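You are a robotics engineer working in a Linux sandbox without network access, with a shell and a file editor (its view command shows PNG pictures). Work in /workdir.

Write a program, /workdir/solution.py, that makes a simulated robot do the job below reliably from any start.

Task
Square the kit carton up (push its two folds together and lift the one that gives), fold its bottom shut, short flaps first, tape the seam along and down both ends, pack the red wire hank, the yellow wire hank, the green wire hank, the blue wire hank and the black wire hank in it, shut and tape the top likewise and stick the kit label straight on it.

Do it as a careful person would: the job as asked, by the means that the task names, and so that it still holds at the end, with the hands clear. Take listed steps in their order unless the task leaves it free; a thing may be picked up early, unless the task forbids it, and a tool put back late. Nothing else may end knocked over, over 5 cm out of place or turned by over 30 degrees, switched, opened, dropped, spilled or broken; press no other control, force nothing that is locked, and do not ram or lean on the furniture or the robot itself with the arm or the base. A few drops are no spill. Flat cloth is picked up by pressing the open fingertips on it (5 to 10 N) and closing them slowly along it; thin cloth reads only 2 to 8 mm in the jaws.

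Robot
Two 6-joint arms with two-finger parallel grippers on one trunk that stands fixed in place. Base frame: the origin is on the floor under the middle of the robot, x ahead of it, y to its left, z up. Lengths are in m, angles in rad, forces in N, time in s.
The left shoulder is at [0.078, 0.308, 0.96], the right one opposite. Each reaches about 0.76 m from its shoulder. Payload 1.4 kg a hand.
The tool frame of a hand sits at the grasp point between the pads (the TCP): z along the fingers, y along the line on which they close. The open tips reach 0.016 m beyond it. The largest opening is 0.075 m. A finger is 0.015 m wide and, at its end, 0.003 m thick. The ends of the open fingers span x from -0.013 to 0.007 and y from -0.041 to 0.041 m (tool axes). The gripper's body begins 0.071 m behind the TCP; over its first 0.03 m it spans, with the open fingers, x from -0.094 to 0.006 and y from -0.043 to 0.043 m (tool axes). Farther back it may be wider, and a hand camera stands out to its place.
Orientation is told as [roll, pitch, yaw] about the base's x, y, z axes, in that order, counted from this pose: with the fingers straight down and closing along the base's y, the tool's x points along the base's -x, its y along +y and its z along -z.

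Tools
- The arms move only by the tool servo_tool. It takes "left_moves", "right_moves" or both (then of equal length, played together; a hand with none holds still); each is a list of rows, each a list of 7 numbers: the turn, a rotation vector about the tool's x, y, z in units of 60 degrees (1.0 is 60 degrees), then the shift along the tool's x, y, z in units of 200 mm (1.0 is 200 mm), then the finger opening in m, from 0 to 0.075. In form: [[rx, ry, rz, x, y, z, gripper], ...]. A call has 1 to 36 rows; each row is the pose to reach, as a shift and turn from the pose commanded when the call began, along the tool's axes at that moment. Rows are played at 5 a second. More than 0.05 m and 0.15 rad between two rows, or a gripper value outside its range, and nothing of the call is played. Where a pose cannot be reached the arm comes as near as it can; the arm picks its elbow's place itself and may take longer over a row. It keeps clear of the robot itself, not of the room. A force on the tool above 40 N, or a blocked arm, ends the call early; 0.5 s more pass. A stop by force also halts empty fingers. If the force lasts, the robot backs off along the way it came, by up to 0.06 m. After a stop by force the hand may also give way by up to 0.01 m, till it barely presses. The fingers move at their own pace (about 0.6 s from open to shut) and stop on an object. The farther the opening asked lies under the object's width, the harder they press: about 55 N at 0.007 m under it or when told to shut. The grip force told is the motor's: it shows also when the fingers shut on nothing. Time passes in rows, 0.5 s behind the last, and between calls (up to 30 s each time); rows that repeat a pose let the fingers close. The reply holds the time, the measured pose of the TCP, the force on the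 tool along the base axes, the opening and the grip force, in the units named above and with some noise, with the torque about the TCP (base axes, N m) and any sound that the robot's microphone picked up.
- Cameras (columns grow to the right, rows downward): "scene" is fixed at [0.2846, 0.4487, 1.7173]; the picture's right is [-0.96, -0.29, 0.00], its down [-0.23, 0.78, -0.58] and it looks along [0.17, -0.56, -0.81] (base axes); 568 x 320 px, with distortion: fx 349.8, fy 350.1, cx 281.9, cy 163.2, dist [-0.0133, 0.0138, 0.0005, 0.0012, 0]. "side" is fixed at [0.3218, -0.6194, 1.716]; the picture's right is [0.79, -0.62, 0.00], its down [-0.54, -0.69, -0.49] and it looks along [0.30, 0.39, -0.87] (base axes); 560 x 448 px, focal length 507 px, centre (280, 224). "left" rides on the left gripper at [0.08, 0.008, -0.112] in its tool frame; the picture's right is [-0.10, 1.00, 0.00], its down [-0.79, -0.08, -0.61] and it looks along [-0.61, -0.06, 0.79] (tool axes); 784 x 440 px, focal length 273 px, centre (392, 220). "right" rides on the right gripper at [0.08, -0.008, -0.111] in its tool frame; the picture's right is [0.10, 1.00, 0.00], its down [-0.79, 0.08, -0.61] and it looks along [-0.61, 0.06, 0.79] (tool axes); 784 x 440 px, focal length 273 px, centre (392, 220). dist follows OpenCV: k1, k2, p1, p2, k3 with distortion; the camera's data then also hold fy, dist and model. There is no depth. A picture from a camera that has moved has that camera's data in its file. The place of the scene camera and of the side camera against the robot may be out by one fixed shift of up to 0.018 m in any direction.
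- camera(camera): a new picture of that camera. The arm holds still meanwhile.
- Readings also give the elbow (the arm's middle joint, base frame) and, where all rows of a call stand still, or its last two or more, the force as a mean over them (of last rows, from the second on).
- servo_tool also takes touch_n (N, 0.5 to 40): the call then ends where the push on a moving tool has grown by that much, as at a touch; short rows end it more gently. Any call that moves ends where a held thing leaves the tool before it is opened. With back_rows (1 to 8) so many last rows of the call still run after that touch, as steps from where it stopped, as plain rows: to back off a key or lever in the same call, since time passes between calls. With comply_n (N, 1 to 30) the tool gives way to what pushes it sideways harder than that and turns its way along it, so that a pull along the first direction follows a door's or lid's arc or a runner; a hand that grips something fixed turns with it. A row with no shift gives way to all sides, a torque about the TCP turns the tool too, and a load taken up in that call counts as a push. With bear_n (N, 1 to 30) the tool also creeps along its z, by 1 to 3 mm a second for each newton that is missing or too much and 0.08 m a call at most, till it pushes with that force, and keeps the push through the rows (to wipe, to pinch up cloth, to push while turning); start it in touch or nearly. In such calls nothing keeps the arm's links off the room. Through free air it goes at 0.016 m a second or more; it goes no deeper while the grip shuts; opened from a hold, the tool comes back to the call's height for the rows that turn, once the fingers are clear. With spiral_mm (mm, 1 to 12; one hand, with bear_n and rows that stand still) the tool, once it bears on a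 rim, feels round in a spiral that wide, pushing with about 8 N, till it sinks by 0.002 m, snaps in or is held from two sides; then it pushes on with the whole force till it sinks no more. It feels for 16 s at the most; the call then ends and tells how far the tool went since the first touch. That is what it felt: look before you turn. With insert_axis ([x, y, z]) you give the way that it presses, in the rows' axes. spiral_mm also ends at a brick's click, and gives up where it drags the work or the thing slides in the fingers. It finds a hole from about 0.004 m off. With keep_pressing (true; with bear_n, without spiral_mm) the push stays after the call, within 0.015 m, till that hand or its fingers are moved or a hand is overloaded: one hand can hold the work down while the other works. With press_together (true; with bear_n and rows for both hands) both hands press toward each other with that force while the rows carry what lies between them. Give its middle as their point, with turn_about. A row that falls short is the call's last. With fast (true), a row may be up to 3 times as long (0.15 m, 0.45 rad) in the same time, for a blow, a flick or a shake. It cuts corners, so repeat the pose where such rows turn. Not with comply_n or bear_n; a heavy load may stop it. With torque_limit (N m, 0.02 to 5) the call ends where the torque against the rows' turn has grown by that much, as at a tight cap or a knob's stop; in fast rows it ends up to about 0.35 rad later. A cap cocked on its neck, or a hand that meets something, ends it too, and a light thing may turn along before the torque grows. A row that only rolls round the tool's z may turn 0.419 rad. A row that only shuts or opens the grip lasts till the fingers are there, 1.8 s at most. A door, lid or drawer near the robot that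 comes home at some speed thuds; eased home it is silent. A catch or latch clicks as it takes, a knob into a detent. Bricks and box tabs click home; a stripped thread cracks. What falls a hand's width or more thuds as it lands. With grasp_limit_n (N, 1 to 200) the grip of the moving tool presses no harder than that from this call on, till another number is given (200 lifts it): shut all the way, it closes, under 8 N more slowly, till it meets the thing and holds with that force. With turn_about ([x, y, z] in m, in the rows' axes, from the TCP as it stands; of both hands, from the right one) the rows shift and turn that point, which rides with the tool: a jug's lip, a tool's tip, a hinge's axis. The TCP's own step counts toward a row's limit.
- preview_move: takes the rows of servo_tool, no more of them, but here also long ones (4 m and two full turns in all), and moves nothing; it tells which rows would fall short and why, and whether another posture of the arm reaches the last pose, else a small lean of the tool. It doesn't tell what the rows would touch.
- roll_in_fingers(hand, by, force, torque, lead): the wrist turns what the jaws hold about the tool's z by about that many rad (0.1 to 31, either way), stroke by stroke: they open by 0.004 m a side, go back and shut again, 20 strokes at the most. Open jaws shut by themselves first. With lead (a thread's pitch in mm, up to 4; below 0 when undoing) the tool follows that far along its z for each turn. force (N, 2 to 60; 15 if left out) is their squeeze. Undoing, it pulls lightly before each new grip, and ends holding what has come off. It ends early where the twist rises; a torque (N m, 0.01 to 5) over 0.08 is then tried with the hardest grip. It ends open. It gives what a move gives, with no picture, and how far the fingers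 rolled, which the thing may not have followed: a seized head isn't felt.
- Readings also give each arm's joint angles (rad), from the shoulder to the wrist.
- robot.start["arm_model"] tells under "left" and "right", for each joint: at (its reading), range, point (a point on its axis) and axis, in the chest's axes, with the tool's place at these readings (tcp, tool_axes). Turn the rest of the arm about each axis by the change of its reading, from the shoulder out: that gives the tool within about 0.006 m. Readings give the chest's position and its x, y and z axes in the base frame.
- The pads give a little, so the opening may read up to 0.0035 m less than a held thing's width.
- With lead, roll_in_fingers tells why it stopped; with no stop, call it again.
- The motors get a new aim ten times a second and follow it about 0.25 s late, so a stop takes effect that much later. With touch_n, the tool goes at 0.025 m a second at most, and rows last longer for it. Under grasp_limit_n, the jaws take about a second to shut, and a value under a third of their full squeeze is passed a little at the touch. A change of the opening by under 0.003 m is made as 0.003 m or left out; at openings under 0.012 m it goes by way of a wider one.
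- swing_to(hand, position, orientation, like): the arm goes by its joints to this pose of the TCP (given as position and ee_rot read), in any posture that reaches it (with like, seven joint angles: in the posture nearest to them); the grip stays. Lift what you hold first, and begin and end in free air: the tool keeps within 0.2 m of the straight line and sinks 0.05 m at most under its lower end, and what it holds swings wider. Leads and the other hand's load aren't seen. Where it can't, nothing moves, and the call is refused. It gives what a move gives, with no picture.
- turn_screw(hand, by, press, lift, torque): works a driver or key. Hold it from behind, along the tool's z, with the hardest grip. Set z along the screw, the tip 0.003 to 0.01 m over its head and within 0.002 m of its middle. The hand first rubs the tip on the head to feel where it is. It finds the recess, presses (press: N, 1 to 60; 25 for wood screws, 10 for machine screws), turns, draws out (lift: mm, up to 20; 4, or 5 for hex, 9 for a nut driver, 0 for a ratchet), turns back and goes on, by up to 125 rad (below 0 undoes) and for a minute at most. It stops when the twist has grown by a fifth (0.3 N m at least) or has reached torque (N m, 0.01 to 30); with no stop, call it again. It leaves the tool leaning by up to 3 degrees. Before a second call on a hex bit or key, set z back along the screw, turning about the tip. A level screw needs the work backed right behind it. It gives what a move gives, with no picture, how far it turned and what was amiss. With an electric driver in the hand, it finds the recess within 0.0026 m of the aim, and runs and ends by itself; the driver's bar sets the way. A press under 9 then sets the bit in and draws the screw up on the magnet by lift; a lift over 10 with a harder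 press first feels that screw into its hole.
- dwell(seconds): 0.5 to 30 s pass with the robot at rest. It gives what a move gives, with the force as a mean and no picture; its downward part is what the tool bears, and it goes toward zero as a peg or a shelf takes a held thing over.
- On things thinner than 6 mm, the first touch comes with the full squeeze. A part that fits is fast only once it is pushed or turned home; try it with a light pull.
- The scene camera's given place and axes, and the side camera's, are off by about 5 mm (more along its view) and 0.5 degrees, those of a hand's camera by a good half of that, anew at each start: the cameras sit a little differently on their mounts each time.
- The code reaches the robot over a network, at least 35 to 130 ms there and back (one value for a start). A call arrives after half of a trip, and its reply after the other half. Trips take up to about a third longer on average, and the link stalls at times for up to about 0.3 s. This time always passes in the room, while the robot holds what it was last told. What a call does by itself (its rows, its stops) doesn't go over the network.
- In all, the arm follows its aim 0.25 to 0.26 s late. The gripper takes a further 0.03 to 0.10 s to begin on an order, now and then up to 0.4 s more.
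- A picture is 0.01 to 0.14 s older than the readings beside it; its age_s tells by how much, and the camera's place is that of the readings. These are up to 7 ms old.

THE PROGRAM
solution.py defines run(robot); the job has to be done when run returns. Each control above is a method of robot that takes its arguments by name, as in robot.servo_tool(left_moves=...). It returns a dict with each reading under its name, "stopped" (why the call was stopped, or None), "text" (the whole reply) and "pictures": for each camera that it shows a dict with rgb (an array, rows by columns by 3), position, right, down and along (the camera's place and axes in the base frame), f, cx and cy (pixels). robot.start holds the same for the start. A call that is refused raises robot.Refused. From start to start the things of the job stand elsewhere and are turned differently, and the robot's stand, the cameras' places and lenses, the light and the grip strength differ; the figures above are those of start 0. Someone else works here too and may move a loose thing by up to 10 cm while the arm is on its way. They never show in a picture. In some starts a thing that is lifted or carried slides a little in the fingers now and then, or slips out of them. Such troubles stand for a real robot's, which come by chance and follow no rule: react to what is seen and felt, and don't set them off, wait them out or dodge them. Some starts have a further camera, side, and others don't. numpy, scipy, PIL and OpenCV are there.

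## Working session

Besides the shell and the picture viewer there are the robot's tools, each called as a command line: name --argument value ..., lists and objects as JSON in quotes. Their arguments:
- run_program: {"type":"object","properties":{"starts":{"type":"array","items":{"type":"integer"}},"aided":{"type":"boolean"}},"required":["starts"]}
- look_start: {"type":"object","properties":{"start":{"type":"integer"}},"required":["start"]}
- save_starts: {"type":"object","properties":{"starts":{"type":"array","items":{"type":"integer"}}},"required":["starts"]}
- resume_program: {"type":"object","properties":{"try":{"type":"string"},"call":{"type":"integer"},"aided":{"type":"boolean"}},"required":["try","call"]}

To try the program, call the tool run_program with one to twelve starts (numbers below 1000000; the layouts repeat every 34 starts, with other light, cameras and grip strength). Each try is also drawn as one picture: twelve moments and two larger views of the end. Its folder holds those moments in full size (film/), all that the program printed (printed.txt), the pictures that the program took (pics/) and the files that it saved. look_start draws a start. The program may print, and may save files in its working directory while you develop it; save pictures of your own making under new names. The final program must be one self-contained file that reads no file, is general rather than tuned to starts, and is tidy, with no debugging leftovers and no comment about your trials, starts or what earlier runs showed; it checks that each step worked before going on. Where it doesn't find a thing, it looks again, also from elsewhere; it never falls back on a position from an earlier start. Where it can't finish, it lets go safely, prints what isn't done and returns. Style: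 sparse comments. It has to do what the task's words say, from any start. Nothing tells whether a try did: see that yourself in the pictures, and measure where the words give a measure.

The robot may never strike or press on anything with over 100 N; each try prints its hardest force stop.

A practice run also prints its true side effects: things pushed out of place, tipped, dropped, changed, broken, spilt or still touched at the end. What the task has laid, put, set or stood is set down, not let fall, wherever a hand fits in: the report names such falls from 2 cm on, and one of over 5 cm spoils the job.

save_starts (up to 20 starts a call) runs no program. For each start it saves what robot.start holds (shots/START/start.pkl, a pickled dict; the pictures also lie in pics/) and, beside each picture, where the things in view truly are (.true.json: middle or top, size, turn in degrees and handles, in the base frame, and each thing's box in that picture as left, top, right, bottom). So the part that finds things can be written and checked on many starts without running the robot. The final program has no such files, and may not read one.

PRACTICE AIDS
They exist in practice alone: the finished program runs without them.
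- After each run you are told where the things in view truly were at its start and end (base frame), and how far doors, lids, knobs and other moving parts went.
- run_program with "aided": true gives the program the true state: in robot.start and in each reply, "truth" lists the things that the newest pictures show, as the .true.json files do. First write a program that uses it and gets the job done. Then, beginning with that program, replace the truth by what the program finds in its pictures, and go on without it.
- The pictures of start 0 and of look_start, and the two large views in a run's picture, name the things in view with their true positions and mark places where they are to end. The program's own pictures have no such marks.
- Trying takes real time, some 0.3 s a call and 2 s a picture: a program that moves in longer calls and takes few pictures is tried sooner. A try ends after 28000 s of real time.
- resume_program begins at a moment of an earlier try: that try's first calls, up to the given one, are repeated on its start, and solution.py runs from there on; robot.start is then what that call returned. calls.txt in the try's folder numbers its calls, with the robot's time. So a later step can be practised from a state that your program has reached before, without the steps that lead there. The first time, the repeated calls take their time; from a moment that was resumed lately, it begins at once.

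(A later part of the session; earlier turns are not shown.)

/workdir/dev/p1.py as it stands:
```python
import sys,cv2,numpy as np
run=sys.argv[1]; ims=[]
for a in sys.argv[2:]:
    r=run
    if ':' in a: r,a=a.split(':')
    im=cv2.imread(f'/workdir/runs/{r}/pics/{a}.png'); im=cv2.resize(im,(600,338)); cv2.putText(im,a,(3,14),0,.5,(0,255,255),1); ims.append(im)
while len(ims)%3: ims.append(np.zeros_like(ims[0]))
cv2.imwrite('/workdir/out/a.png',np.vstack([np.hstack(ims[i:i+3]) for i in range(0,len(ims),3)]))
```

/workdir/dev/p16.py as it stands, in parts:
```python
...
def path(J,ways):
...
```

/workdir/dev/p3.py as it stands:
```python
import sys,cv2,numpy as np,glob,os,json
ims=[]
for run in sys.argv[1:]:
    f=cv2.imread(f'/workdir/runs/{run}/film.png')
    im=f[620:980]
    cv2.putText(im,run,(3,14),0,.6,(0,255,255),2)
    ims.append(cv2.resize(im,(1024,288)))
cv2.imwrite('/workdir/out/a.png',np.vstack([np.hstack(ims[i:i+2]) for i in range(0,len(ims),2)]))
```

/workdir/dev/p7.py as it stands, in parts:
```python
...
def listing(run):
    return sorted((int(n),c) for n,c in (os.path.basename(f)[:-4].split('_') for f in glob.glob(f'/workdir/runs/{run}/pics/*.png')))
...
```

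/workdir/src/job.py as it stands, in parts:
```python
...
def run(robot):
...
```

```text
truly, at the start (base frame, m): kit carton middle [0.495, -0.238, 0.742], turned -96.0 degrees; wire hank middle [0.415, 0.016, 0.753], turned -38.0 degrees; kit carton inside top [0.456, -0.234, 0.813], turned -96.0 degrees; wire hank middle [0.547, 0.068, 0.753], turned 117.0 degrees; wire hank middle [0.573, 0.193, 0.753], turned 134.0 degrees; wire hank middle [0.406, -0.084, 0.753], turned 91.0 degrees; wire hank middle [0.514, -0.045, 0.753], turned 134.0 degrees; kit label middle [0.702, 0.046, 0.815], turned -111.0 degrees; kit carton left bottom flap middle [0.422, -0.2, 0.748], turned to 0.0 degrees (shut 90.0, open 0.0); kit carton front bottom flap middle [0.415, -0.229, 0.742], turned to 0.0 degrees (shut 90.0, open 0.0); kit carton left wall middle [0.499, -0.208, 0.748], turned to 2.0 degrees (shut 90.0, open 0.0); kit carton back bottom flap middle [0.4, -0.369, 0.751], turned to 0.0 degrees (shut 90.0, open 0.0); kit carton left top flap middle [0.576, -0.216, 0.748], turned to 0.0 degrees (shut 90.0, open 0.0); kit carton back wall middle [0.481, -0.377, 0.751], turned to 178.0 degrees (shut 90.0, open 0.0); kit carton front top flap middle [0.576, -0.246, 0.742], turned to 0.0 degrees (shut 90.0, open 0.0); kit carton back top flap middle [0.562, -0.385, 0.751], turned to 0.0 degrees (shut 90.0, open 0.0)
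truly, at the end (base frame, m): kit carton middle [0.42, -0.066, 0.787], turned 20.0 degrees; kit label middle [0.436, -0.108, 0.835], turned -71.0 degrees; kit carton left top flap middle [0.38, -0.159, 0.829], turned to 90.7 degrees (shut 90.0, open 0.0); kit carton left wall middle [0.346, -0.169, 0.787], turned to 92.2 degrees (shut 90.0, open 0.0); kit carton back top flap middle [0.451, -0.17, 0.833], turned to 90.2 degrees (shut 90.0, open 0.0); kit carton back wall middle [0.463, -0.203, 0.787], turned to 87.8 degrees (shut 90.0, open 0.0); kit carton front top flap middle [0.432, -0.1, 0.833], turned to 90.3 degrees (shut 90.0, open 0.0); kit carton right top flap middle [0.503, -0.111, 0.827], turned to 93.0 degrees (shut 90.0, open 0.0); kit carton front bottom flap middle [0.432, -0.1, 0.742], turned to 90.0 degrees (shut 90.0, open 0.0); kit carton right wall middle [0.537, -0.101, 0.787], turned to 92.2 degrees (shut 90.0, open 0.0)
truly, parts that move: kit carton left bottom flap turns from 90 (shut) to 0 (open) degrees: 0 at the start, 0 to 157.5 on the way, 89.7 at the end; kit carton front bottom flap turns from 90 (shut) to 0 (open) degrees: 0 at the start, 0 to 90.5 on the way, 90 at the end; kit carton left wall turns from 90 (shut) to 0 (open) degrees: 2 at the start, 2 to 98.7 on the way, 92.2 at the end; kit carton back bottom flap turns from 90 (shut) to 0 (open) degrees: 0 at the start, -19.7 to 90.6 on the way, 90 at the end; kit carton left top flap turns from 90 (shut) to 0 (open) degrees: 0 at the start, 0 to 153.6 on the way, 90.7 at the end; kit carton back wall turns from 90 (shut) to 0 (open) degrees: 178 at the start, 45 to 178 on the way, 87.8 at the end; kit carton front top flap turns from 90 (shut) to 0 (open) degrees: 0 at the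 start, -1 to 90.4 on the way, 90.3 at the end; kit carton back top flap turns from 90 (shut) to 0 (open) degrees: 0 at the start, -1.8 to 90.4 on the way, 90.2 at the end
Done: find the things
Done: square the carton up
Done: fold its bottom shut
Done: tape its bottom
Done: pack the hanks
Done: fold its top shut
Done: tape its top
Done: stick the label on
Done: leave the tape gun in its place

start 154: the program ran to its end; ended at 837 s after 542 calls; force stops 0; side effects: none; picture: runs/115_start154/film.png
truly, at the start (base frame, m): kit carton middle [0.503, -0.293, 0.742], turned -101.0 degrees; wire hank middle [0.378, 0.178, 0.753], turned 35.0 degrees; kit carton inside top [0.464, -0.286, 0.813], turned -101.0 degrees; wire hank middle [0.431, -0.03, 0.753], turned -162.0 degrees; wire hank middle [0.397, 0.084, 0.753], turned -169.0 degrees; wire hank middle [0.504, -0.128, 0.753], turned -102.0 degrees; wire hank middle [0.539, 0.077, 0.753], turned -7.0 degrees; kit label middle [0.639, -0.14, 0.815], turned -83.0 degrees; kit carton left bottom flap middle [0.432, -0.249, 0.748], turned to 0.0 degrees (shut 90.0, open 0.0); kit carton front bottom flap middle [0.423, -0.278, 0.742], turned to 0.0 degrees (shut 90.0, open 0.0); kit carton back bottom flap middle [0.397, -0.416, 0.751], turned to 0.0 degrees (shut 90.0, open 0.0); kit carton left wall middle [0.508, -0.264, 0.748], turned to 2.0 degrees (shut 90.0, open 0.0); tote middle [0.518, 0.547, 0.782], turned -90.0 degrees; kit carton back wall middle [0.477, -0.431, 0.751], turned to 178.0 degrees (shut 90.0, open 0.0); kit carton left top flap middle [0.584, -0.278, 0.748], turned to 0.0 degrees (shut 90.0, open 0.0); kit carton front top flap middle [0.583, -0.308,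 0.742], turned to 0.0 degrees (shut 90.0, open 0.0)
truly, at the end (base frame, m): kit carton middle [0.388, -0.013, 0.787], turned 18.0 degrees; kit label middle [0.416, -0.113, 0.835], turned -70.0 degrees; kit carton left top flap middle [0.345, -0.104, 0.829], turned to 89.9 degrees (shut 90.0, open 0.0); kit carton back top flap middle [0.416, -0.117, 0.833], turned to 90.2 degrees (shut 90.0, open 0.0); kit carton left wall middle [0.311, -0.114, 0.787], turned to 92.6 degrees (shut 90.0, open 0.0); kit carton back wall middle [0.427, -0.151, 0.787], turned to 87.4 degrees (shut 90.0, open 0.0); kit carton front top flap middle [0.399, -0.047, 0.833], turned to 90.2 degrees (shut 90.0, open 0.0); kit carton right top flap middle [0.47, -0.06, 0.828], turned to 92.4 degrees (shut 90.0, open 0.0); kit carton right wall middle [0.504, -0.05, 0.787], turned to 92.6 degrees (shut 90.0, open 0.0); tote middle [0.518, 0.547, 0.782], turned -90.0 degrees
truly, parts that move: kit carton left bottom flap turns from 90 (shut) to 0 (open) degrees: 0 at the start, 0 to 156.4 on the way, 89.9 at the end; kit carton front bottom flap turns from 90 (shut) to 0 (open) degrees: 0 at the start, 0 to 90.4 on the way, 90 at the end; kit carton back bottom flap turns from 90 (shut) to 0 (open) degrees: 0 at the start, -19.8 to 90.6 on the way, 90 at the end; kit carton left wall turns from 90 (shut) to 0 (open) degrees: 2 at the start, 2 to 100.4 on the way, 92.6 at the end; kit carton back wall turns from 90 (shut) to 0 (open) degrees: 178 at the start, 45 to 178 on the way, 87.4 at the end; kit carton left top flap turns from 90 (shut) to 0 (open) degrees: 0 at the start, 0 to 151.2 on the way, 89.9 at the end; kit carton front top flap turns from 90 (shut) to 0 (open) degrees: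 0 at the start, -1.2 to 90.4 on the way, 90.2 at the end; kit carton back top flap turns from 90 (shut) to 0 (open) degrees: 0 at the start, -2.8 to 90.4 on the way, 90.2 at the end
Done: find the things
Done: square the carton up
Done: fold its bottom shut
Done: tape its bottom
Done: pack the hanks
Done: fold its top shut
Done: tape its top
Done: stick the label on
Done: leave the tape gun in its place

start 159: the program ran to its end; ended at 822 s after 547 calls; force stops 0; side effects: none; picture: runs/115_start159/film.png
truly, at the start (base frame, m): kit carton middle [0.42, -0.23, 0.742], turned -88.0 degrees; wire hank middle [0.277, -0.055, 0.753], turned 171.0 degrees; kit carton inside top [0.38, -0.231, 0.813], turned -88.0 degrees; wire hank middle [0.603, -0.13, 0.753], turned -57.0 degrees; wire hank middle [0.347, 0.134, 0.753], turned -177.0 degrees; wire hank middle [0.356, -0.037, 0.753], turned -20.0 degrees; wire hank middle [0.471, 0.144, 0.753], turned -9.0 degrees; kit label middle [0.569, 0.071, 0.815], turned -96.0 degrees; kit carton left bottom flap middle [0.341, -0.203, 0.748], turned to 0.0 degrees (shut 90.0, open 0.0); kit carton front bottom flap middle [0.338, -0.233, 0.742], turned to 0.0 degrees (shut 90.0, open 0.0); kit carton left wall middle [0.419, -0.2, 0.748], turned to 2.0 degrees (shut 90.0, open 0.0); kit carton back bottom flap middle [0.344, -0.373, 0.751], turned to 0.0 degrees (shut 90.0, open 0.0); kit carton back wall middle [0.425, -0.369, 0.751], turned to 178.0 degrees (shut 90.0, open 0.0); kit carton right bottom flap middle [0.349, -0.403, 0.744], turned to -0.0 degrees (shut 90.0, open 0.0); kit carton left top flap middle [0.496, -0.197, 0.748], turned to 0.0 degrees (shut 90.0, open 0.0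); kit carton front top flap middle [0.501, -0.226, 0.742], turned to 0.0 degrees (shut 90.0, open 0.0)
truly, at the end (base frame, m): kit carton middle [0.415, -0.059, 0.787], turned -8.0 degrees; kit label middle [0.397, -0.165, 0.835], turned -99.0 degrees; kit carton back top flap middle [0.398, -0.166, 0.833], turned to 90.2 degrees (shut 90.0, open 0.0); kit carton left top flap middle [0.339, -0.122, 0.829], turned to 90.0 degrees (shut 90.0, open 0.0); kit carton back wall middle [0.394, -0.202, 0.787], turned to 89.0 degrees (shut 90.0, open 0.0); kit carton left wall middle [0.304, -0.117, 0.787], turned to 91.0 degrees (shut 90.0, open 0.0); kit carton front top flap middle [0.411, -0.095, 0.833], turned to 90.3 degrees (shut 90.0, open 0.0); kit carton right top flap middle [0.47, -0.139, 0.828], turned to 92.4 degrees (shut 90.0, open 0.0); kit carton right wall middle [0.505, -0.144, 0.787], turned to 91.0 degrees (shut 90.0, open 0.0); tote middle [0.468, 0.597, 0.782], turned -90.0 degrees; red tape gun middle [0.46, -0.616, 0.769], turned -5.0 degrees; label feeder middle [0.607, 0.068, 0.777], turned -96.0 degrees
truly, parts that move: kit carton left bottom flap turns from 90 (shut) to 0 (open) degrees: 0 at the start, 0 to 159 on the way, 89.7 at the end; kit carton front bottom flap turns from 90 (shut) to 0 (open) degrees: 0 at the start, 0 to 90.5 on the way, 90 at the end; kit carton left wall turns from 90 (shut) to 0 (open) degrees: 2 at the start, 2 to 101.9 on the way, 91 at the end; kit carton back bottom flap turns from 90 (shut) to 0 (open) degrees: 0 at the start, -18.9 to 90.5 on the way, 90 at the end; kit carton back wall turns from 90 (shut) to 0 (open) degrees: 178 at the start, 45 to 178 on the way, 89 at the end; kit carton right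 bottom flap turns from 90 (shut) to 0 (open) degrees: -0 at the start, -0 to 152.8 on the way, 89.7 at the end; kit carton left top flap turns from 90 (shut) to 0 (open) degrees: 0 at the start, 0 to 151.3 on the way, 90 at the end; kit carton front top flap turns from 90 (shut) to 0 (open) degrees: 0 at the start, -1.5 to 90.5 on the way, 90.3 at the end
Done: find the things
Done: square the carton up
Done: fold its bottom shut
Done: tape its bottom
Done: pack the hanks
Done: fold its top shut
Done: tape its top
Done: stick the label on
Done: leave the tape gun in its place
```

```bash
cd /workdir; sed -n '/def finish/,/^    def /p' src/job.py; sed -n '/def put_gun_back/,/^    def /p' src/job.py; sed -n '/def pack(/,/^    def /p' src/job.py; grep -n "is not to be seen" -B22 -A6 src/job.py; sed -n '/def see_hank/,/^    def /p' src/see.py; sed -n '/def hanks/,/^    def /p' src/see.py; cd dev; python -c "
from p7 import *
print([x for x in listing('115_start144') if x[0]>300]); print([x for x in listing('115_start140') if x[0]>540])"
```

```text
    def finish(self):
        self.fly({h: self.home(h) for h in self.hands})

    def let_go(self):
    def put_gun_back(self):
        rig, R = self.rig, self.right
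        p, rot = self.gun_pose(self.gun_rest)
        self.carry_gun((p + 0.24 * Z, rot, None))
        rig.travel({R: [(p + 0.12 * Z, rot, None)]})
        if self.has_gun():
            rig.go(R, p + 0.02 * Z)
            rig.settle(R)
            rig.go(R, p - 0.002 * Z, step=0.005)
        R.weight, self.gun_astray = None, not self.has_gun()
        if not self.gun_astray:
            rig.go(R, p, hold=2)
            rig.go(R, g=0.06, hold=3)
        rig.go(R, p + 0.12 * Z, g=0.06)

    def roller_pose(self, along, up, tilt, down=0, ahead=0, aside=0.0):
    def pack(self):
        eyes, L, R = self.eyes, self.left, self.right
        for colour, slot in zip(COLOURS, SLOTS):
            for _ in range(5):
                self.carry_box(self.berth, -L.arm.outward(self.berth))
                watch = self.gaze(R, eyes.carton.origin - 0.14 * Y + 0.08 * Z, 0.3)
                if norm(R.p - watch[0]) > 0.03:
                    self.fly({R: watch})
                if self.take_hank(colour, SAFE) is R:
                    self.park(R, colour, [block(p, SAFE, radius=0.125) for p in (eyes.carton.origin, self.spot)], SAFE)
                    continue
                held = self.put_in(*slot)
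                if self.shows_in_box(colour) and (held or not eyes.see_hank(colour, eyes.fix)):
                    break
                self.find_hank(colour, L)
            else:
                raise Failed(f'the {colour} hank cannot be put in')
            del eyes.hanks[colour]

    def label_pose(self, hold, up, slope, g=0.0):
112-                break
113-        return p - distance * R[:, 2], R, 0
114-
115-    def fly(self, goals, height=SAFE):
116-        """Rise to that height, then go to the goals."""
117-        self.rig.travel({h: [(at_height(h.p, max(h.p[2], height)), None, None), goal] for h, goal in goals.items()})
118-
119-    def over(self, hand, p, R, g, height):
120-        self.fly({hand: (at_height(p, height), R, g)}, height)
121-
122-    def overlook(self, p, distance):
123-        self.fly({h: self.gaze(h, at_height(p, TABLE + 0.08) + 0.07 * h.sign * Y, distance) for h in self.hands})
124-
125-    def locate(self, *shapes, turns=(0,)):
126-        """Fit the carton in the first of these shapes. If that fails, seek it from farther off and return False."""
127-        shapes = shapes or [self.eyes.carton]
128-        if self.eyes.see_carton(shapes[0], turns):
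129-            return True
130-        for p, distance in ((shapes[0].origin, 0.3), (self.bench, 0.34)):
131-            self.overlook(p, distance)
132-            if self.eyes.find_carton(shapes):
133-                return False
134:        raise Failed('the carton is not to be seen as it should be')
135-
136-    def confirm(self, goals, height=SAFE, tol=0.02):
137-        """Go to the goals and look: True if the carton is where it was thought to be."""
138-        before = self.eyes.carton
139-        self.fly(goals, height)
140-        at_once = self.locate()
--
195-        for lean, angle in product((-24, -12, 0, 12, 24, 36, 44), rad(np.arange(-105, 106, 15))):
196-            toward = turn(Z, angle) @ hand.arm.outward(p)
197-            at, R = tip(at_height(p, TABLE + 0.005 + 0.00006 * abs(lean)) + 0.00018 * lean * toward, facing(toward, lean))[:2]
198-            if min(hand.arm.ik(at + up * Z, R)[1] for up in (0, 0.08)) > 0.04:
199-                free = min(room(at, R, OPEN, blocks), room(at, R, 0.035, blocks), 2 * room(at, R, OPEN, TRUNK) - 0.02, 0.021)
200-                spare = min(room(at, R, g, end) for g in (OPEN, 0.055))
201-                if free > -0.004 and spare > 0.007:
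202-                    awkward = 0.003 * abs(angle) + 0.0002 * abs(lean) + 0.003 * (lean < 0 or lean > 30)
203-                    options.append((min(free, 2 * spare - 0.007) - awkward, at, R))
204-        return max(options, key=lambda o: o[0])[1:] if options else None
205-
206-    def find_hank(self, colour, hand):
207-        """Look for it from where the hand is; then from elsewhere, which gives False."""
208-        eyes = self.eyes
209-        if eyes.see_hank(colour, [hand.side]):
210-            return True
211-        for left, right in (((0.45, 0.25), (0.5, -0.1)), ((0.6, 0.1), (0.6, -0.25)), ((0.35, 0.05), (0.4, -0.35))):
212-            if eyes.see_hank(colour, eyes.fix):
213-                return False
214-            self.fly({h: self.gaze(h, at_height(p, TABLE), 0.32) for h, p in zip(self.hands, (left, right))})
215-        if eyes.see_hank(colour, eyes.fix):
216-            return False
217:        raise Failed(f'the {colour} hank is not to be seen')
218-
219-    def drag(self, hand, p, force, blocks, height):
220-        """Drag the thing whose top is at p nearer under a fingertip, and look at it there."""
221-        options = []
222-        for angle, roll in product(rad([0, -20, 20, -40, 40]), (1, -1)):
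223-            out = turn(Z, angle) @ hand.arm.outward(p)
--
1033-
1034-    def see_label(self):
1035-        """Look at the feeder and the box: True if the label is on the feeder."""
1036-        eyes, L, R = self.eyes, self.left, self.right
1037-        self.fly({L: self.gaze(L, at_height(eyes.label.origin, LABEL_Z) + 0.05 * Y), R: self.gaze(R, self.lid()[0] - 0.05 * Y)})
1038-        return eyes.see_fixture('label', eyes.find_label)
1039-
1040-    def take_label(self):
1041-        rig, eyes = self.rig, self.eyes
1042-        for _ in range(5):
1043-            label, (_, hold, end, R) = eyes.label, self.label_grip()
1044-            hand, other = hold[0], self.hands[hold[0] is self.left]
1045-            print(hand.side, hold[1:], np.degrees(np.arcsin(-R[2, 2])))
1046-            self.fly({other: self.gaze(other, max(self.lid()[0], end, key=lambda p: p[1] * other.sign) + 0.28 * other.sign * Y)})
1047-            self.fly({hand: tip(end - 0.03 * R[:, 2] + 0.12 * Z, R, 0.026)})
1048-            rig.move({hand: [tip(end - 0.03 * R[:, 2] + 0.05 * Z, R)]}, step=0.02)
1049-            rig.settle(hand)
1050-            if not eyes.see_fixture('label', eyes.find_label):
1051-                self.see_label()
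1052-            elif label.gap(eyes.label) < 0.015:
1053-                break
1054-        else:
1055:            raise Failed('the label is not to be seen on the feeder')
1056-        print('label moved', eyes.label.state - label.state)
1057-        end, R = end + eyes.label.origin - label.origin, turn(Z, eyes.label.state[2] - label.state[2]) @ R
1058-        rig.move({hand: [tip(end - 0.03 * R[:, 2], R)]}, step=0.015)
1059-        rig.settle(hand)
1060-        rig.move({hand: [tip(end, R)]}, step=0.008)
1061-        rig.go(hand, g=0, hold=3)
    def see_hank(self, colour, cameras):
        beside = self.carton.parts(self.carton.state) + [self.label.feeder()]
        found = [p for view in self.look(*cameras) for uv, p in view.hanks(colour, beside)
                 if self.front < p[0] < 0.8 and -0.65 < p[1] < self.side and clearance(p, self.board) > 0]
        if found:
            self.hanks[colour] = min(found, key=lambda p: norm(p - self.hanks.get(colour, found[0])))
        return bool(found)

    def survey(self, shots):
    def hanks(self, colour, beside=()):
        """Pixel and place of each coil of that colour in full view that lies free, or beside these convex parts."""
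        known = self.silhouette(beside)
        # in the hand's shadow, yellow wire and card look alike
        own = self.masks[colour] | self.masks['card'] & (colour == 'yellow' and self.close)
        own = morph(own & ~(known & (colour in ('yellow', 'black'))), cv2.MORPH_CLOSE, 1)
        labels, stats, middles = cv2.connectedComponentsWithStats(own.astype('u1'))[1:]
        found = []
        for i in np.flatnonzero(stats[1:, 4] > 30) + 1:
            p = self.on_level(middles[i], HANK_Z)
            ray = p - self.at
            if not (0.1 < p[0] < 0.9 and -0.8 < p[1] < 0.6 and -ray[2] > 0.4 * norm(ray)
                    and 0.025 < stats[i, 2:4].max() * self.depth(p) / self.f[0] < 0.16):
                continue
            uv = self.project(p + PATCH)
            body = morph(self.sample(labels, uv) == i, cv2.MORPH_OPEN, 1)
            body = morph(morph(body, cv2.MORPH_CLOSE, 4), cv2.MORPH_OPEN, 3).astype('u1')
            if body.sum() < 400:
                continue
            body = cv2.fillConvexPoly(body, cv2.convexHull(cv2.findNonZero(body)), 1) > 0
            if not 1100 < body.sum() < 5000 or self.sample(self.masks[colour], uv[body]).mean() < 0.12:
                continue
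            ring = uv[morph(body, cv2.MORPH_DILATE, 9) & ~morph(body, cv2.MORPH_DILATE, 4)]
            hidden, (shade, share) = self.sample(known, ring), (0.12, 0.8) if self.close or beside else (0.28, 0.93)
            lit = (hidden | (self.sample(self.bright, ring) > shade)) & self.inside(ring)
            bare = hidden | self.sample(self.masks['bare'], ring) | self.close
            middle, radius = cv2.minEnclosingCircle(PATCH[body][:, :2].astype('f4'))
            if lit.mean() > share and bare.mean() > 0.5 and hidden.mean() < 0.5 and body.sum() > 1.5e6 * radius ** 2:
                p = p + (vec(*middle, 0) if hidden.mean() > 0.1 else PATCH[body].mean(0))
                found.append((self.project(p), p))
        return found

    def wire_end(self, colour, p):
[(301, 'left'), (308, 'left'), (309, 'right'), (310, 'scene'), (311, 'side'), (317, 'left'), (323, 'left'), (329, 'left'), (330, 'right'), (331, 'scene'), (332, 'side'), (338, 'left'), (341, 'left'), (348, 'left'), (349, 'right'), (350, 'scene'), (351, 'side'), (357, 'left'), (361, 'left'), (370, 'left'), (371, 'right'), (372, 'scene'), (373, 'side'), (379, 'left'), (383, 'left'), (390, 'left'), (392, 'left'), (393, 'right'), (394, 'scene'), (395, 'side'), (401, 'left'), (402, 'left'), (403, 'left'), (404, 'right'), (405, 'scene'), (406, 'side'), (408, 'left'), (409, 'right'), (410, 'scene'), (411, 'side'), (413, 'left'), (414, 'right'), (415, 'scene'), (416, 'side'), (418, 'left'), (419, 'right'), (420, 'scene'), (421, 'side')]
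[(541, 'side'), (548, 'left'), (549, 'right'), (550, 'scene'), (551, 'side'), (557, 'left'), (558, 'right'), (559, 'scene'), (560, 'side'), (561, 'left'), (562, 'right'), (563, 'scene'), (564, 'side'), (569, 'left'), (570, 'right'), (571, 'scene'), (572, 'side'), (573, 'left'), (574, 'right'), (575, 'scene'), (576, 'side'), (578, 'left'), (579, 'right'), (580, 'scene'), (581, 'side'), (585, 'left'), (586, 'right'), (587, 'scene'), (588, 'side'), (590, 'left'), (591, 'right'), (592, 'scene'), (593, 'side'), (597, 'left'), (598, 'right'), (599, 'scene'), (600, 'side'), (602, 'left'), (603, 'right'), (604, 'scene'), (605, 'side'), (609, 'left'), (610, 'right'), (611, 'scene'), (612, 'side'), (614, 'left'), (615, 'right'), (616, 'scene'), (617, 'side'), (621, 'left'), (622, 'right'), (623, 'scene'), (624, 'side'), (626, 'left'), (627, 'right'), (628, 'scene'), (629, 'side'), (633, 'left'), (634, 'right'), (635, 'scene'), (636, 'side'), (638, 'left'), (639, 'right'), (640, 'scene'), (641, 'side'), (644, 'left'), (645, 'right'), (646, 'scene'), (647, 'side'), (649, 'left'), (650, 'right'), (651, 'scene'), (652, 'side'), (656, 'left'), (657, 'right'), (658, 'scene'), (659, 'side'), (661, 'left'), (662, 'right'), (663, 'scene'), (664, 'side'), (668, 'left'), (669, 'right'), (670, 'scene'), (671, 'side'), (673, 'left'), (674, 'right'), (675, 'scene'), (676, 'side')]
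```

```bash
cd /workdir/dev; RUNS=$(cd ../runs; ls -d 115_start*); timeout 120 python p3.py $RUNS
```

```text
(no output)
```

View /workdir/out/a.png

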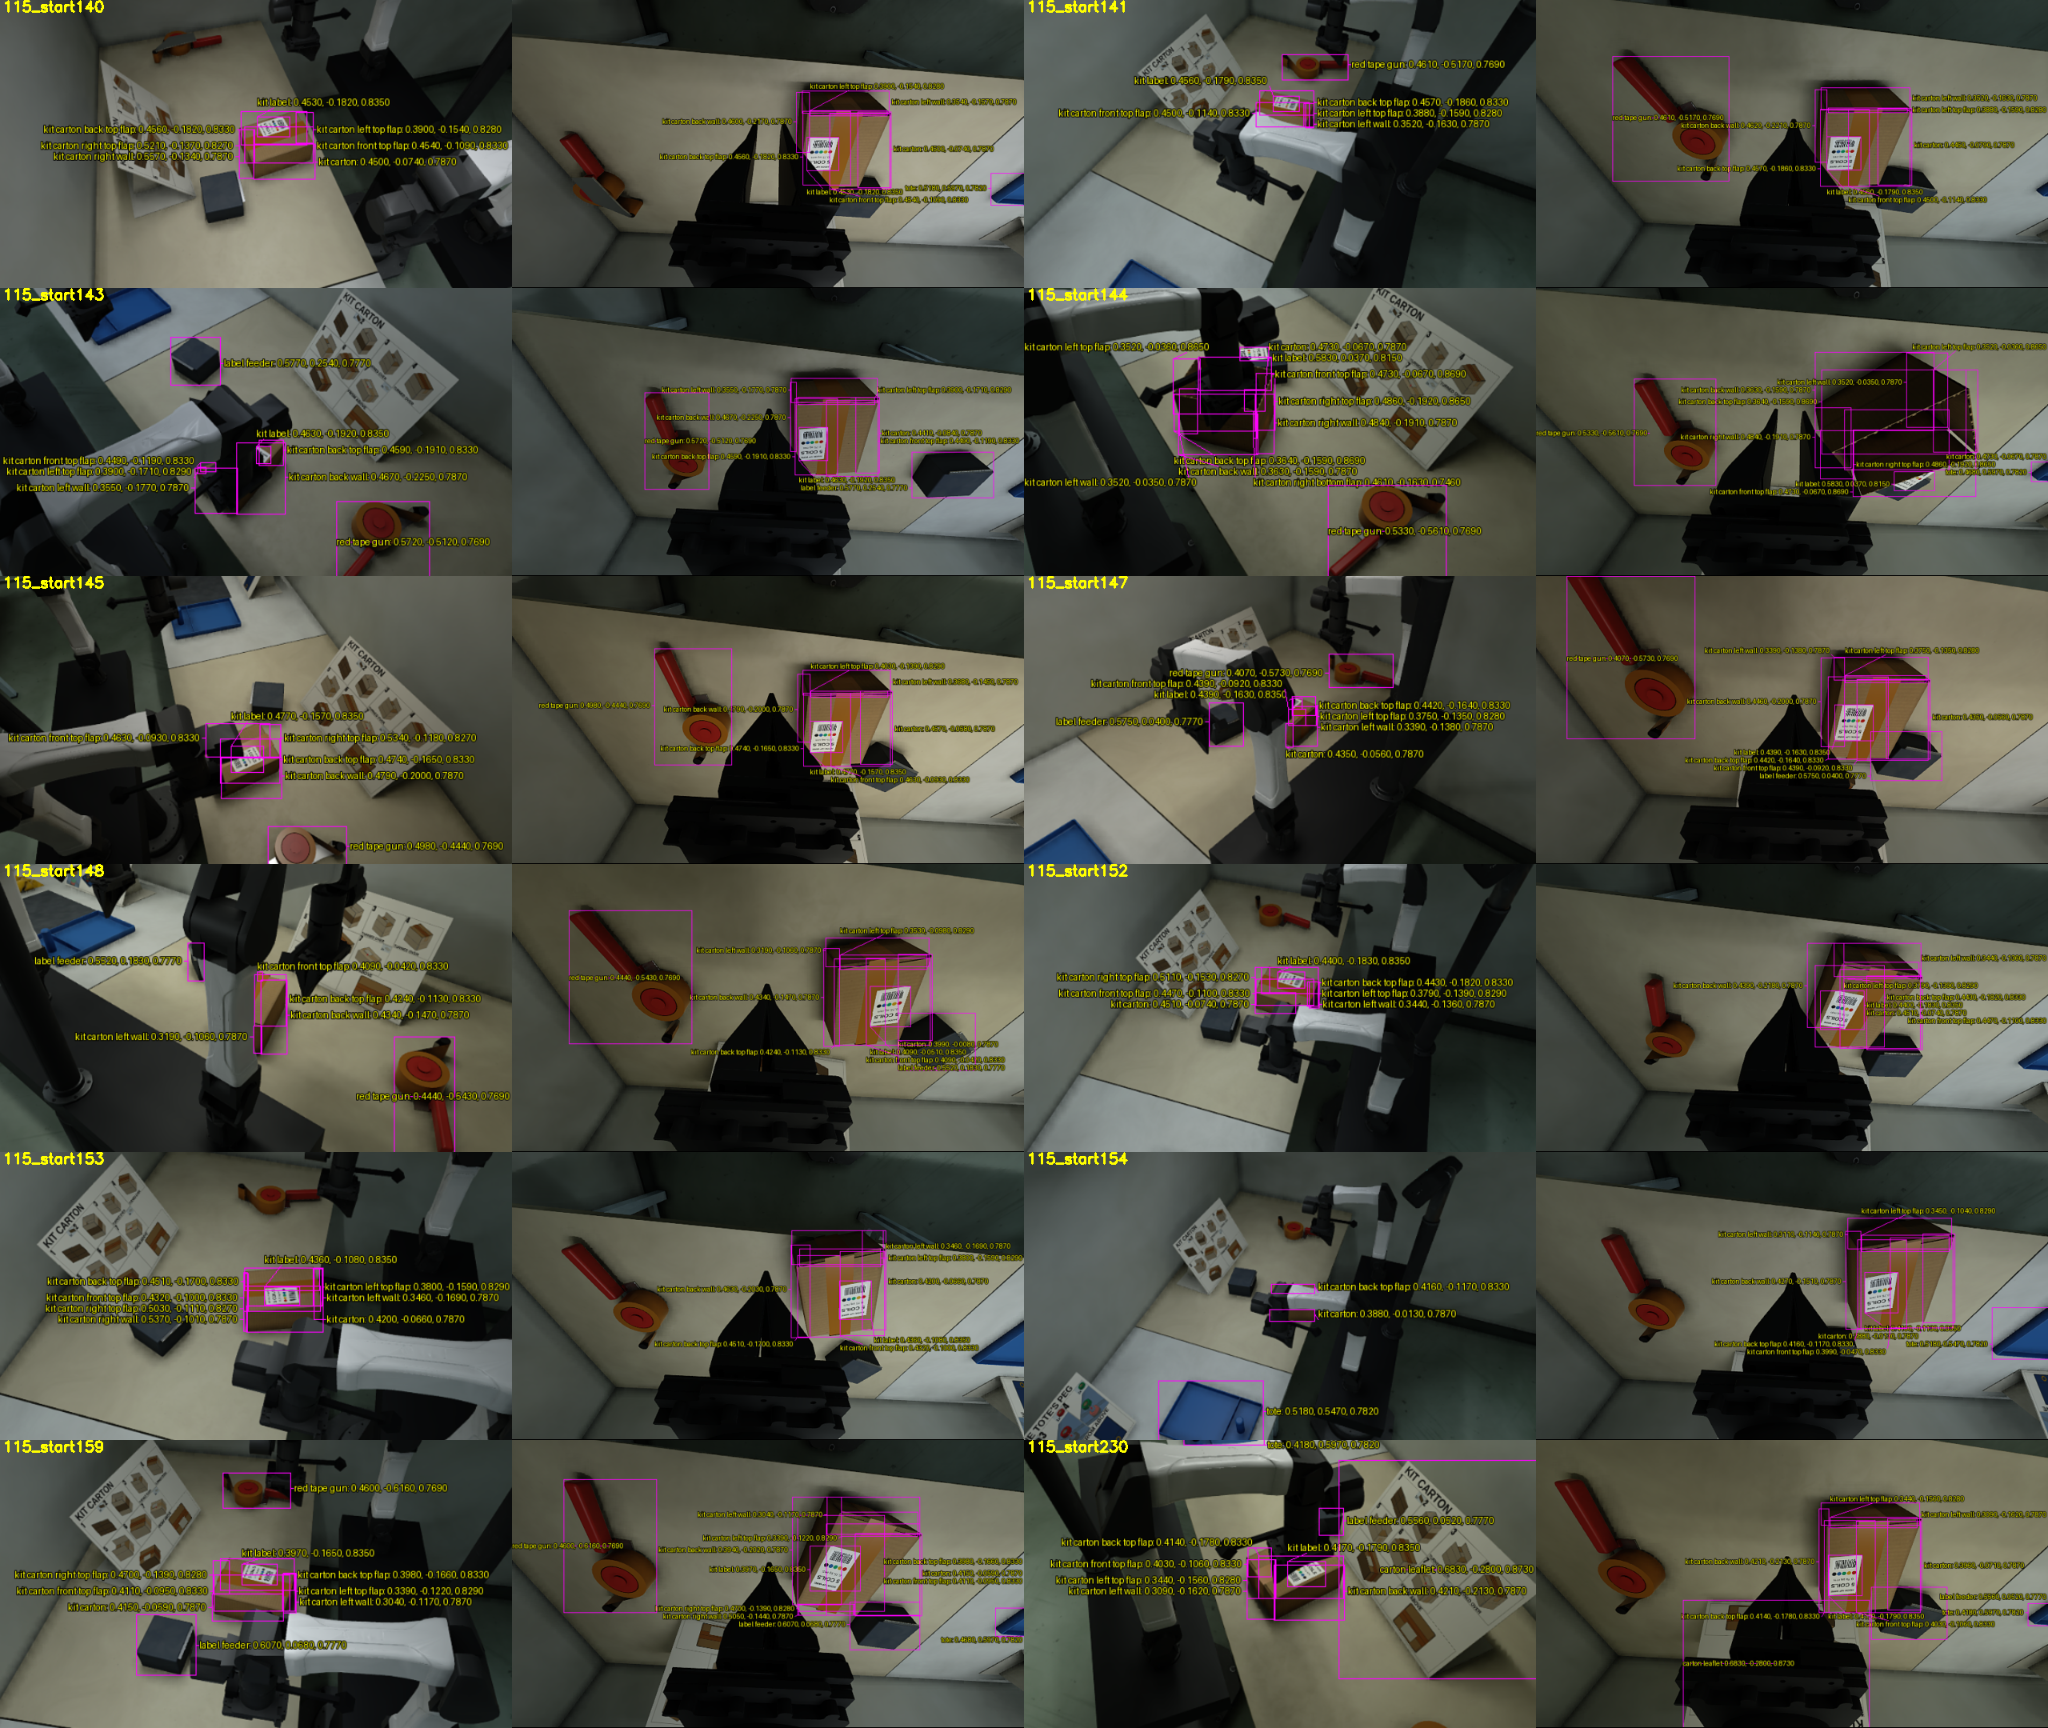

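```bash
cd /workdir/dev; python p1.py 115_start144 383_left 390_left 392_left 393_right 401_left 402_left 403_left 404_right 408_left 409_right 413_left 418_left; sed -n '/def put_in/,/^    def /p' ../src/job.py; sed -n '/def shows_in_box/,/^    def /p' ../src/job.py; sed -n '/def take_hank/,/^    def /p' ../src/job.py
```

```text
    def put_in(self, along, across, height):
        """Lower the held hank into the box, the hand's camera astride a long flap. False if it was lost on the way."""
        rig, L, box = self.rig, self.left, self.eyes.carton
        side = np.sign(across) * cross(Z, box.along(box.origin - L.arm.base))
        self.over(L, box.origin, tool_axes(leaning(box.along(box.origin - L.arm.base), 20), x=side), None, 1.0)
        self.eyes.see_carton(box)
        box = self.eyes.carton
        if L.opening < THINNEST:
            rig.go(L, g=OPEN, grasp_limit_n=FULL)
            return False
        out = box.along(box.origin - L.arm.base)
        side = np.sign(across) * cross(Z, out)
        slot = at_height(box.origin, TABLE + height) + along * out + abs(across) * side
        for lean in range(12 * (along > 0), 36, 2):
            R = tool_axes(leaning(out, lean) + (0.03 if abs(across) > 0.03 else -0.18) * side, x=side)
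            if L.arm.ik(*tip(slot, R)[:2])[1] > 0.05:
                break
        entry = np.clip(0.09 * np.tan(rad(lean)) - along, -0.01, 0.025) * out
        way = [tip(at_height(slot, TABLE + z) + k * entry - back * side, R)
               for z, k, back in ((0.19, 1, 0.025), (0.14, 1, 0.022), (0.095, 1, 0.003), (0.06, 1, 0), (height, 0, 0))]
        rig.move({L: way[:1]}, step=0.015)
        rig.move({L: way[1:]}, step=0.012)
        held = L.opening > THINNEST
        rig.go(L, g=min(L.opening + 0.012, OPEN), hold=2)
        rig.move({L: way[3::-1]}, step=0.02, grasp_limit_n=FULL)
        return held

    def shows_in_box(self, colour):
    def shows_in_box(self, colour):
        L, box = self.left, self.eyes.carton
        self.rig.move({L: [(at_height(L.p, max(L.p[2], SAFE)), None, OPEN), (at_height(box.origin - 0.025 * L.R[:, 0], SAFE), None, None)]})
        floor = box.origin + sheet((0.085, 0.055), box.state[2], 41) + 0.025 * Z
        view = self.eyes.look('left')[0]
        print('in box', colour, [round(100 * view.shows(c, floor).mean()) for c in COLOURS])
        return view.shows(colour, floor).mean() > 0.02

    def pack(self):
    def take_hank(self, colour, height):
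        """Grip it, with the left hand if that reaches it; gives the hand."""
        rig, eyes, (L, R) = self.rig, self.eyes, self.hands
        end = []
        for attempt in range(10):
            seen = eyes.hanks[colour]
            hand, other = (L, R) if range_from(L, seen) < max(0.62, range_from(R, seen)) else (R, L)
            if other.p[2] < height or (other.p - seen)[1] * other.sign < 0.25:
                self.make_way(other, seen, height)
            grip = self.hank_grip(hand, seen, eyes.blocks(colour), end)
            if not grip:
                self.drag(hand, at_height(seen, TABLE + 0.024), 2, eyes.blocks(colour), height)
                self.find_hank(colour, hand)
                end = []
                continue
            p, rot = grip
            lookout = p + 0.07 * Z - 0.045 * rot[:, 2] * LEVEL
            self.over(hand, lookout, rot, OPEN, height)
            rig.go(hand, lookout)
            rig.settle(hand)
            sure = self.find_hank(colour, hand) or attempt > 2 and norm(hand.p - lookout) < 0.01
            if not sure or norm(eyes.hanks[colour] - seen) > 0.02:
                continue
            print('hank moved', eyes.hanks[colour] - seen)
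            p = p + (eyes.hanks[colour] - seen) * LEVEL
            margin = 0.004 if end else 0.008
            end = eyes.views[hand.side].wire_end(colour, eyes.hanks[colour])
            print('end', end, room(p, rot, OPEN, end))
            if room(p, rot, OPEN, end) < margin and attempt < 7:
                continue
            rig.go(hand, p + 0.03 * Z, step=0.02)
            rig.settle(hand)
            rig.go(hand, p, step=0.012)
            rig.go(hand, g=0, hold=6, grasp_limit_n=GENTLE)
            if THINNEST < hand.opening < 0.03 or hand.opening > 0.042:
                rig.go(hand, p + 0.04 * Z)
                if hand.opening > THINNEST and (attempt > 2 or not self.held_by_tips(hand, colour)):
                    return hand
                rig.go(hand, p + 0.008 * Z)
            rig.go(hand, g=OPEN, hold=2)
            rig.go(hand, p + 0.07 * Z, grasp_limit_n=FULL)
            self.find_hank(colour, hand)
            end = []
        raise Failed(f'the {colour} hank cannot be gripped')

    def parking_place(self, hand, colour, area):
```

View /workdir/out/a.png

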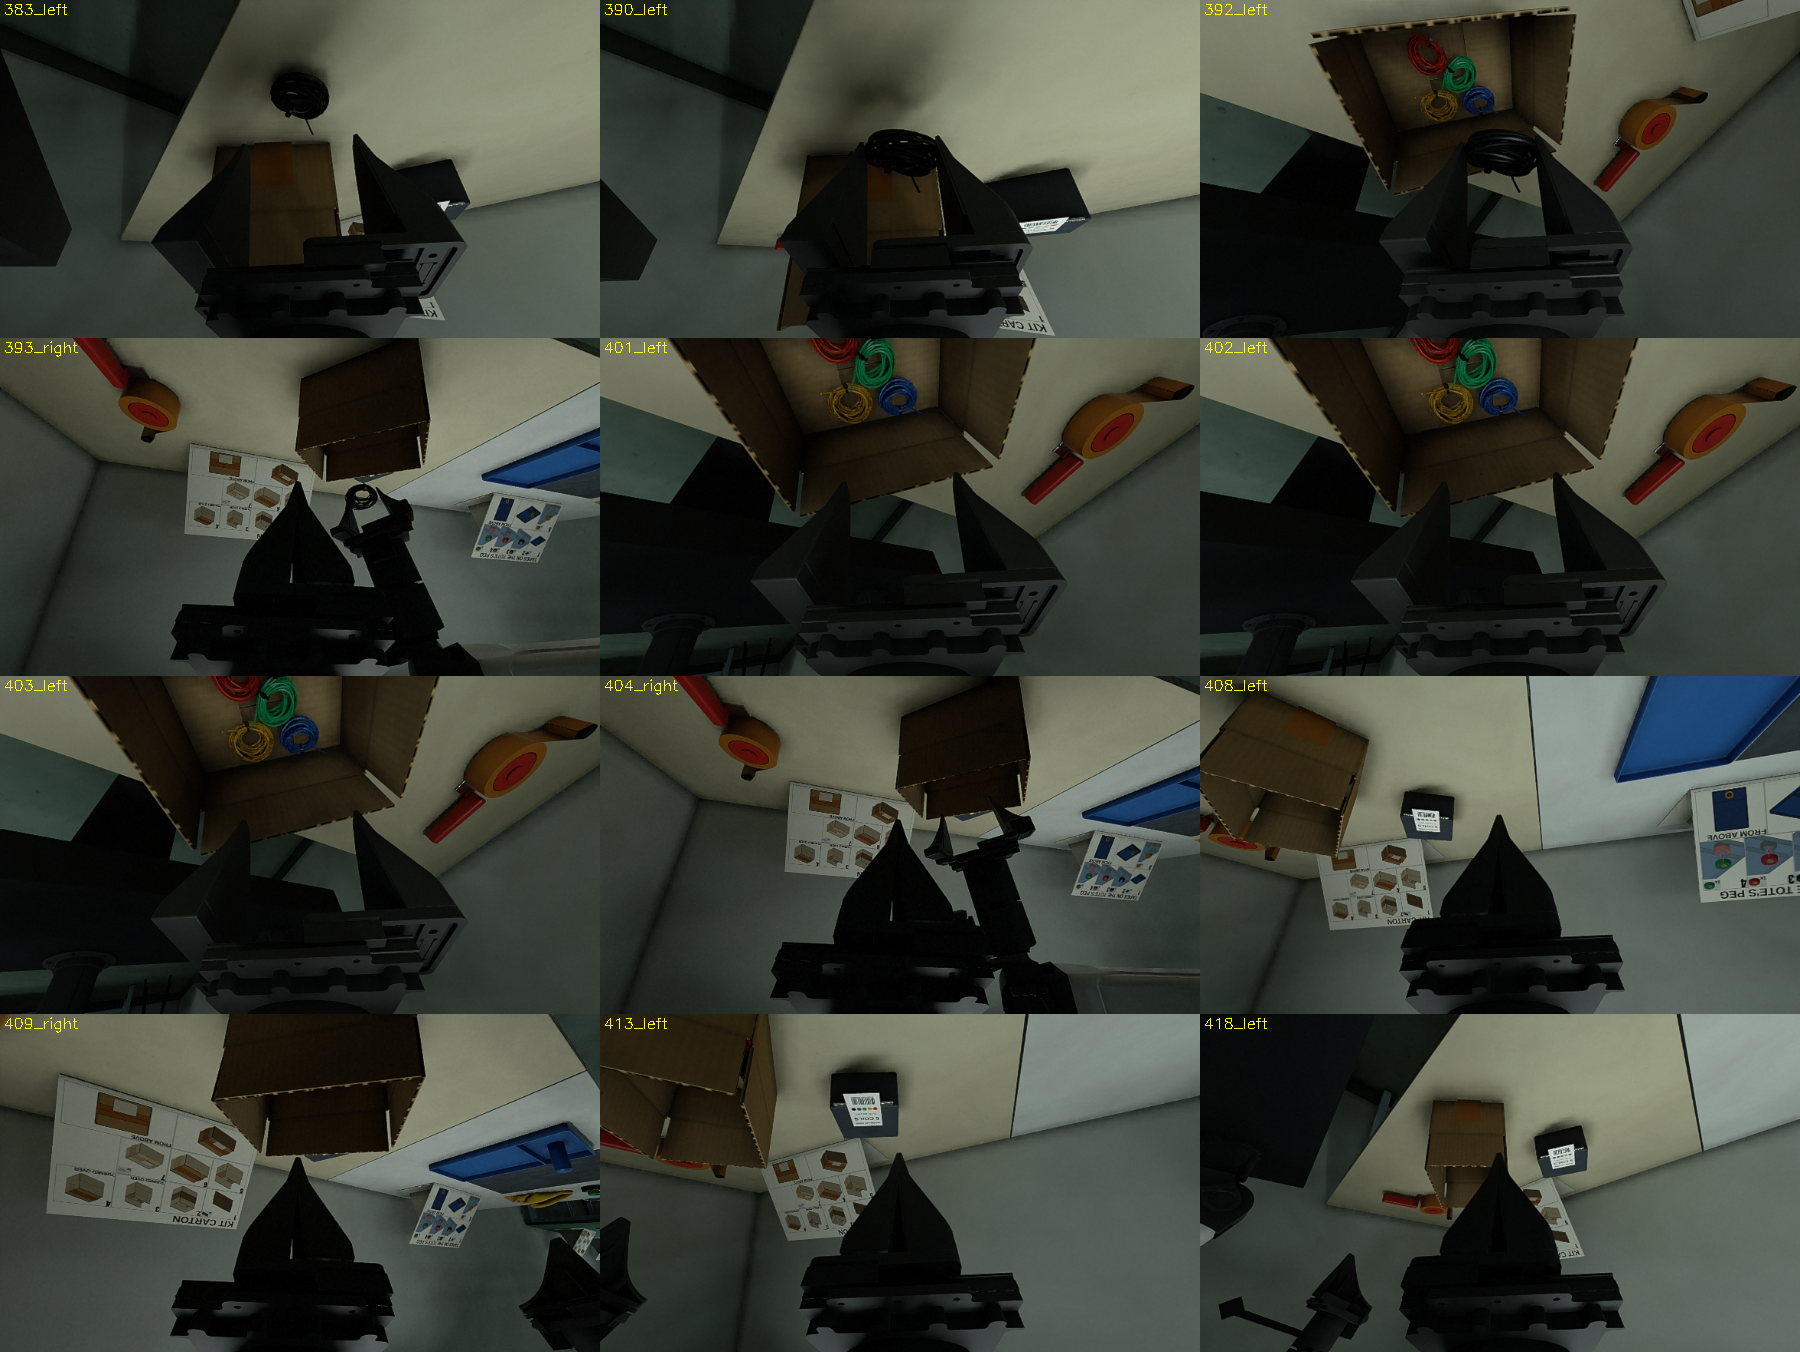

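```bash
cd /workdir/dev; python - <<'EOF'
from p7 import *
L=listing('115_start140'); print([x for x in L if 440<x[0]<560 and x[1] in('right','scene')])
EOF
python - <<'EOF'
import subprocess,glob,os
fs=sorted(os.path.basename(f)[:-4] for f in glob.glob('/workdir/runs/115_start140/pics/*.png'))
sel=[f for f in fs if 450<int(f.split('_')[0])<600 and f.split('_')[1]=='right'][:9]+[f for f in fs if 470<int(f.split('_')[0])<600 and f.split('_')[1]=='scene'][:6]
subprocess.run(['python','p1.py','115_start140',*sel])
EOF
sed -n '/    def shows(/,/^    def /p' ../src/see.py; grep -n "^SAFE\|SAFE *=\|^SLOTS" ../src/*.py; grep -n "def tidy_gun\|def restore_gun\|leave the tape gun" -A12 ../src/job.py | head -50
```

```text
[(448, 'right'), (449, 'scene'), (453, 'right'), (454, 'scene'), (467, 'right'), (468, 'scene'), (474, 'right'), (475, 'scene'), (482, 'right'), (485, 'right'), (518, 'right'), (519, 'scene'), (522, 'right'), (526, 'right'), (527, 'scene'), (530, 'right'), (531, 'scene'), (539, 'right'), (540, 'scene'), (549, 'right'), (550, 'scene'), (558, 'right'), (559, 'scene')]
    def shows(self, mask, points):
        uv = self.project(points)
        return self.sample(self.masks[mask], uv) & self.inside(uv)

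    def plain(self):
../src/job.py:6:SAFE, THINNEST = 0.96, 0.012
../src/job.py:9:SLOTS = (-0.027, 0.038, 0.035), (-0.027, -0.038, 0.035), (0.03, 0.038, 0.035), (0.03, -0.038, 0.035), (0, 0.02, 0.052)
1146:         ('leave the tape gun in its place', Job.return_gun, Job.finish))
1147-
1148-
1149-def run(robot):
1150-    job = Job(Rig(robot))
1151-    for k, (name, *actions) in enumerate(STEPS):
1152-        try:
1153-            for action in actions:
1154-                action(job)
1155-        except (Failed, robot.Refused) as trouble:
1156-            print(f'Stopped, as {trouble}. Not done:', ', '.join(step[0] for step in STEPS[k:]))
1157-            with suppress(Failed, robot.Refused):
1158-                job.let_go()
```

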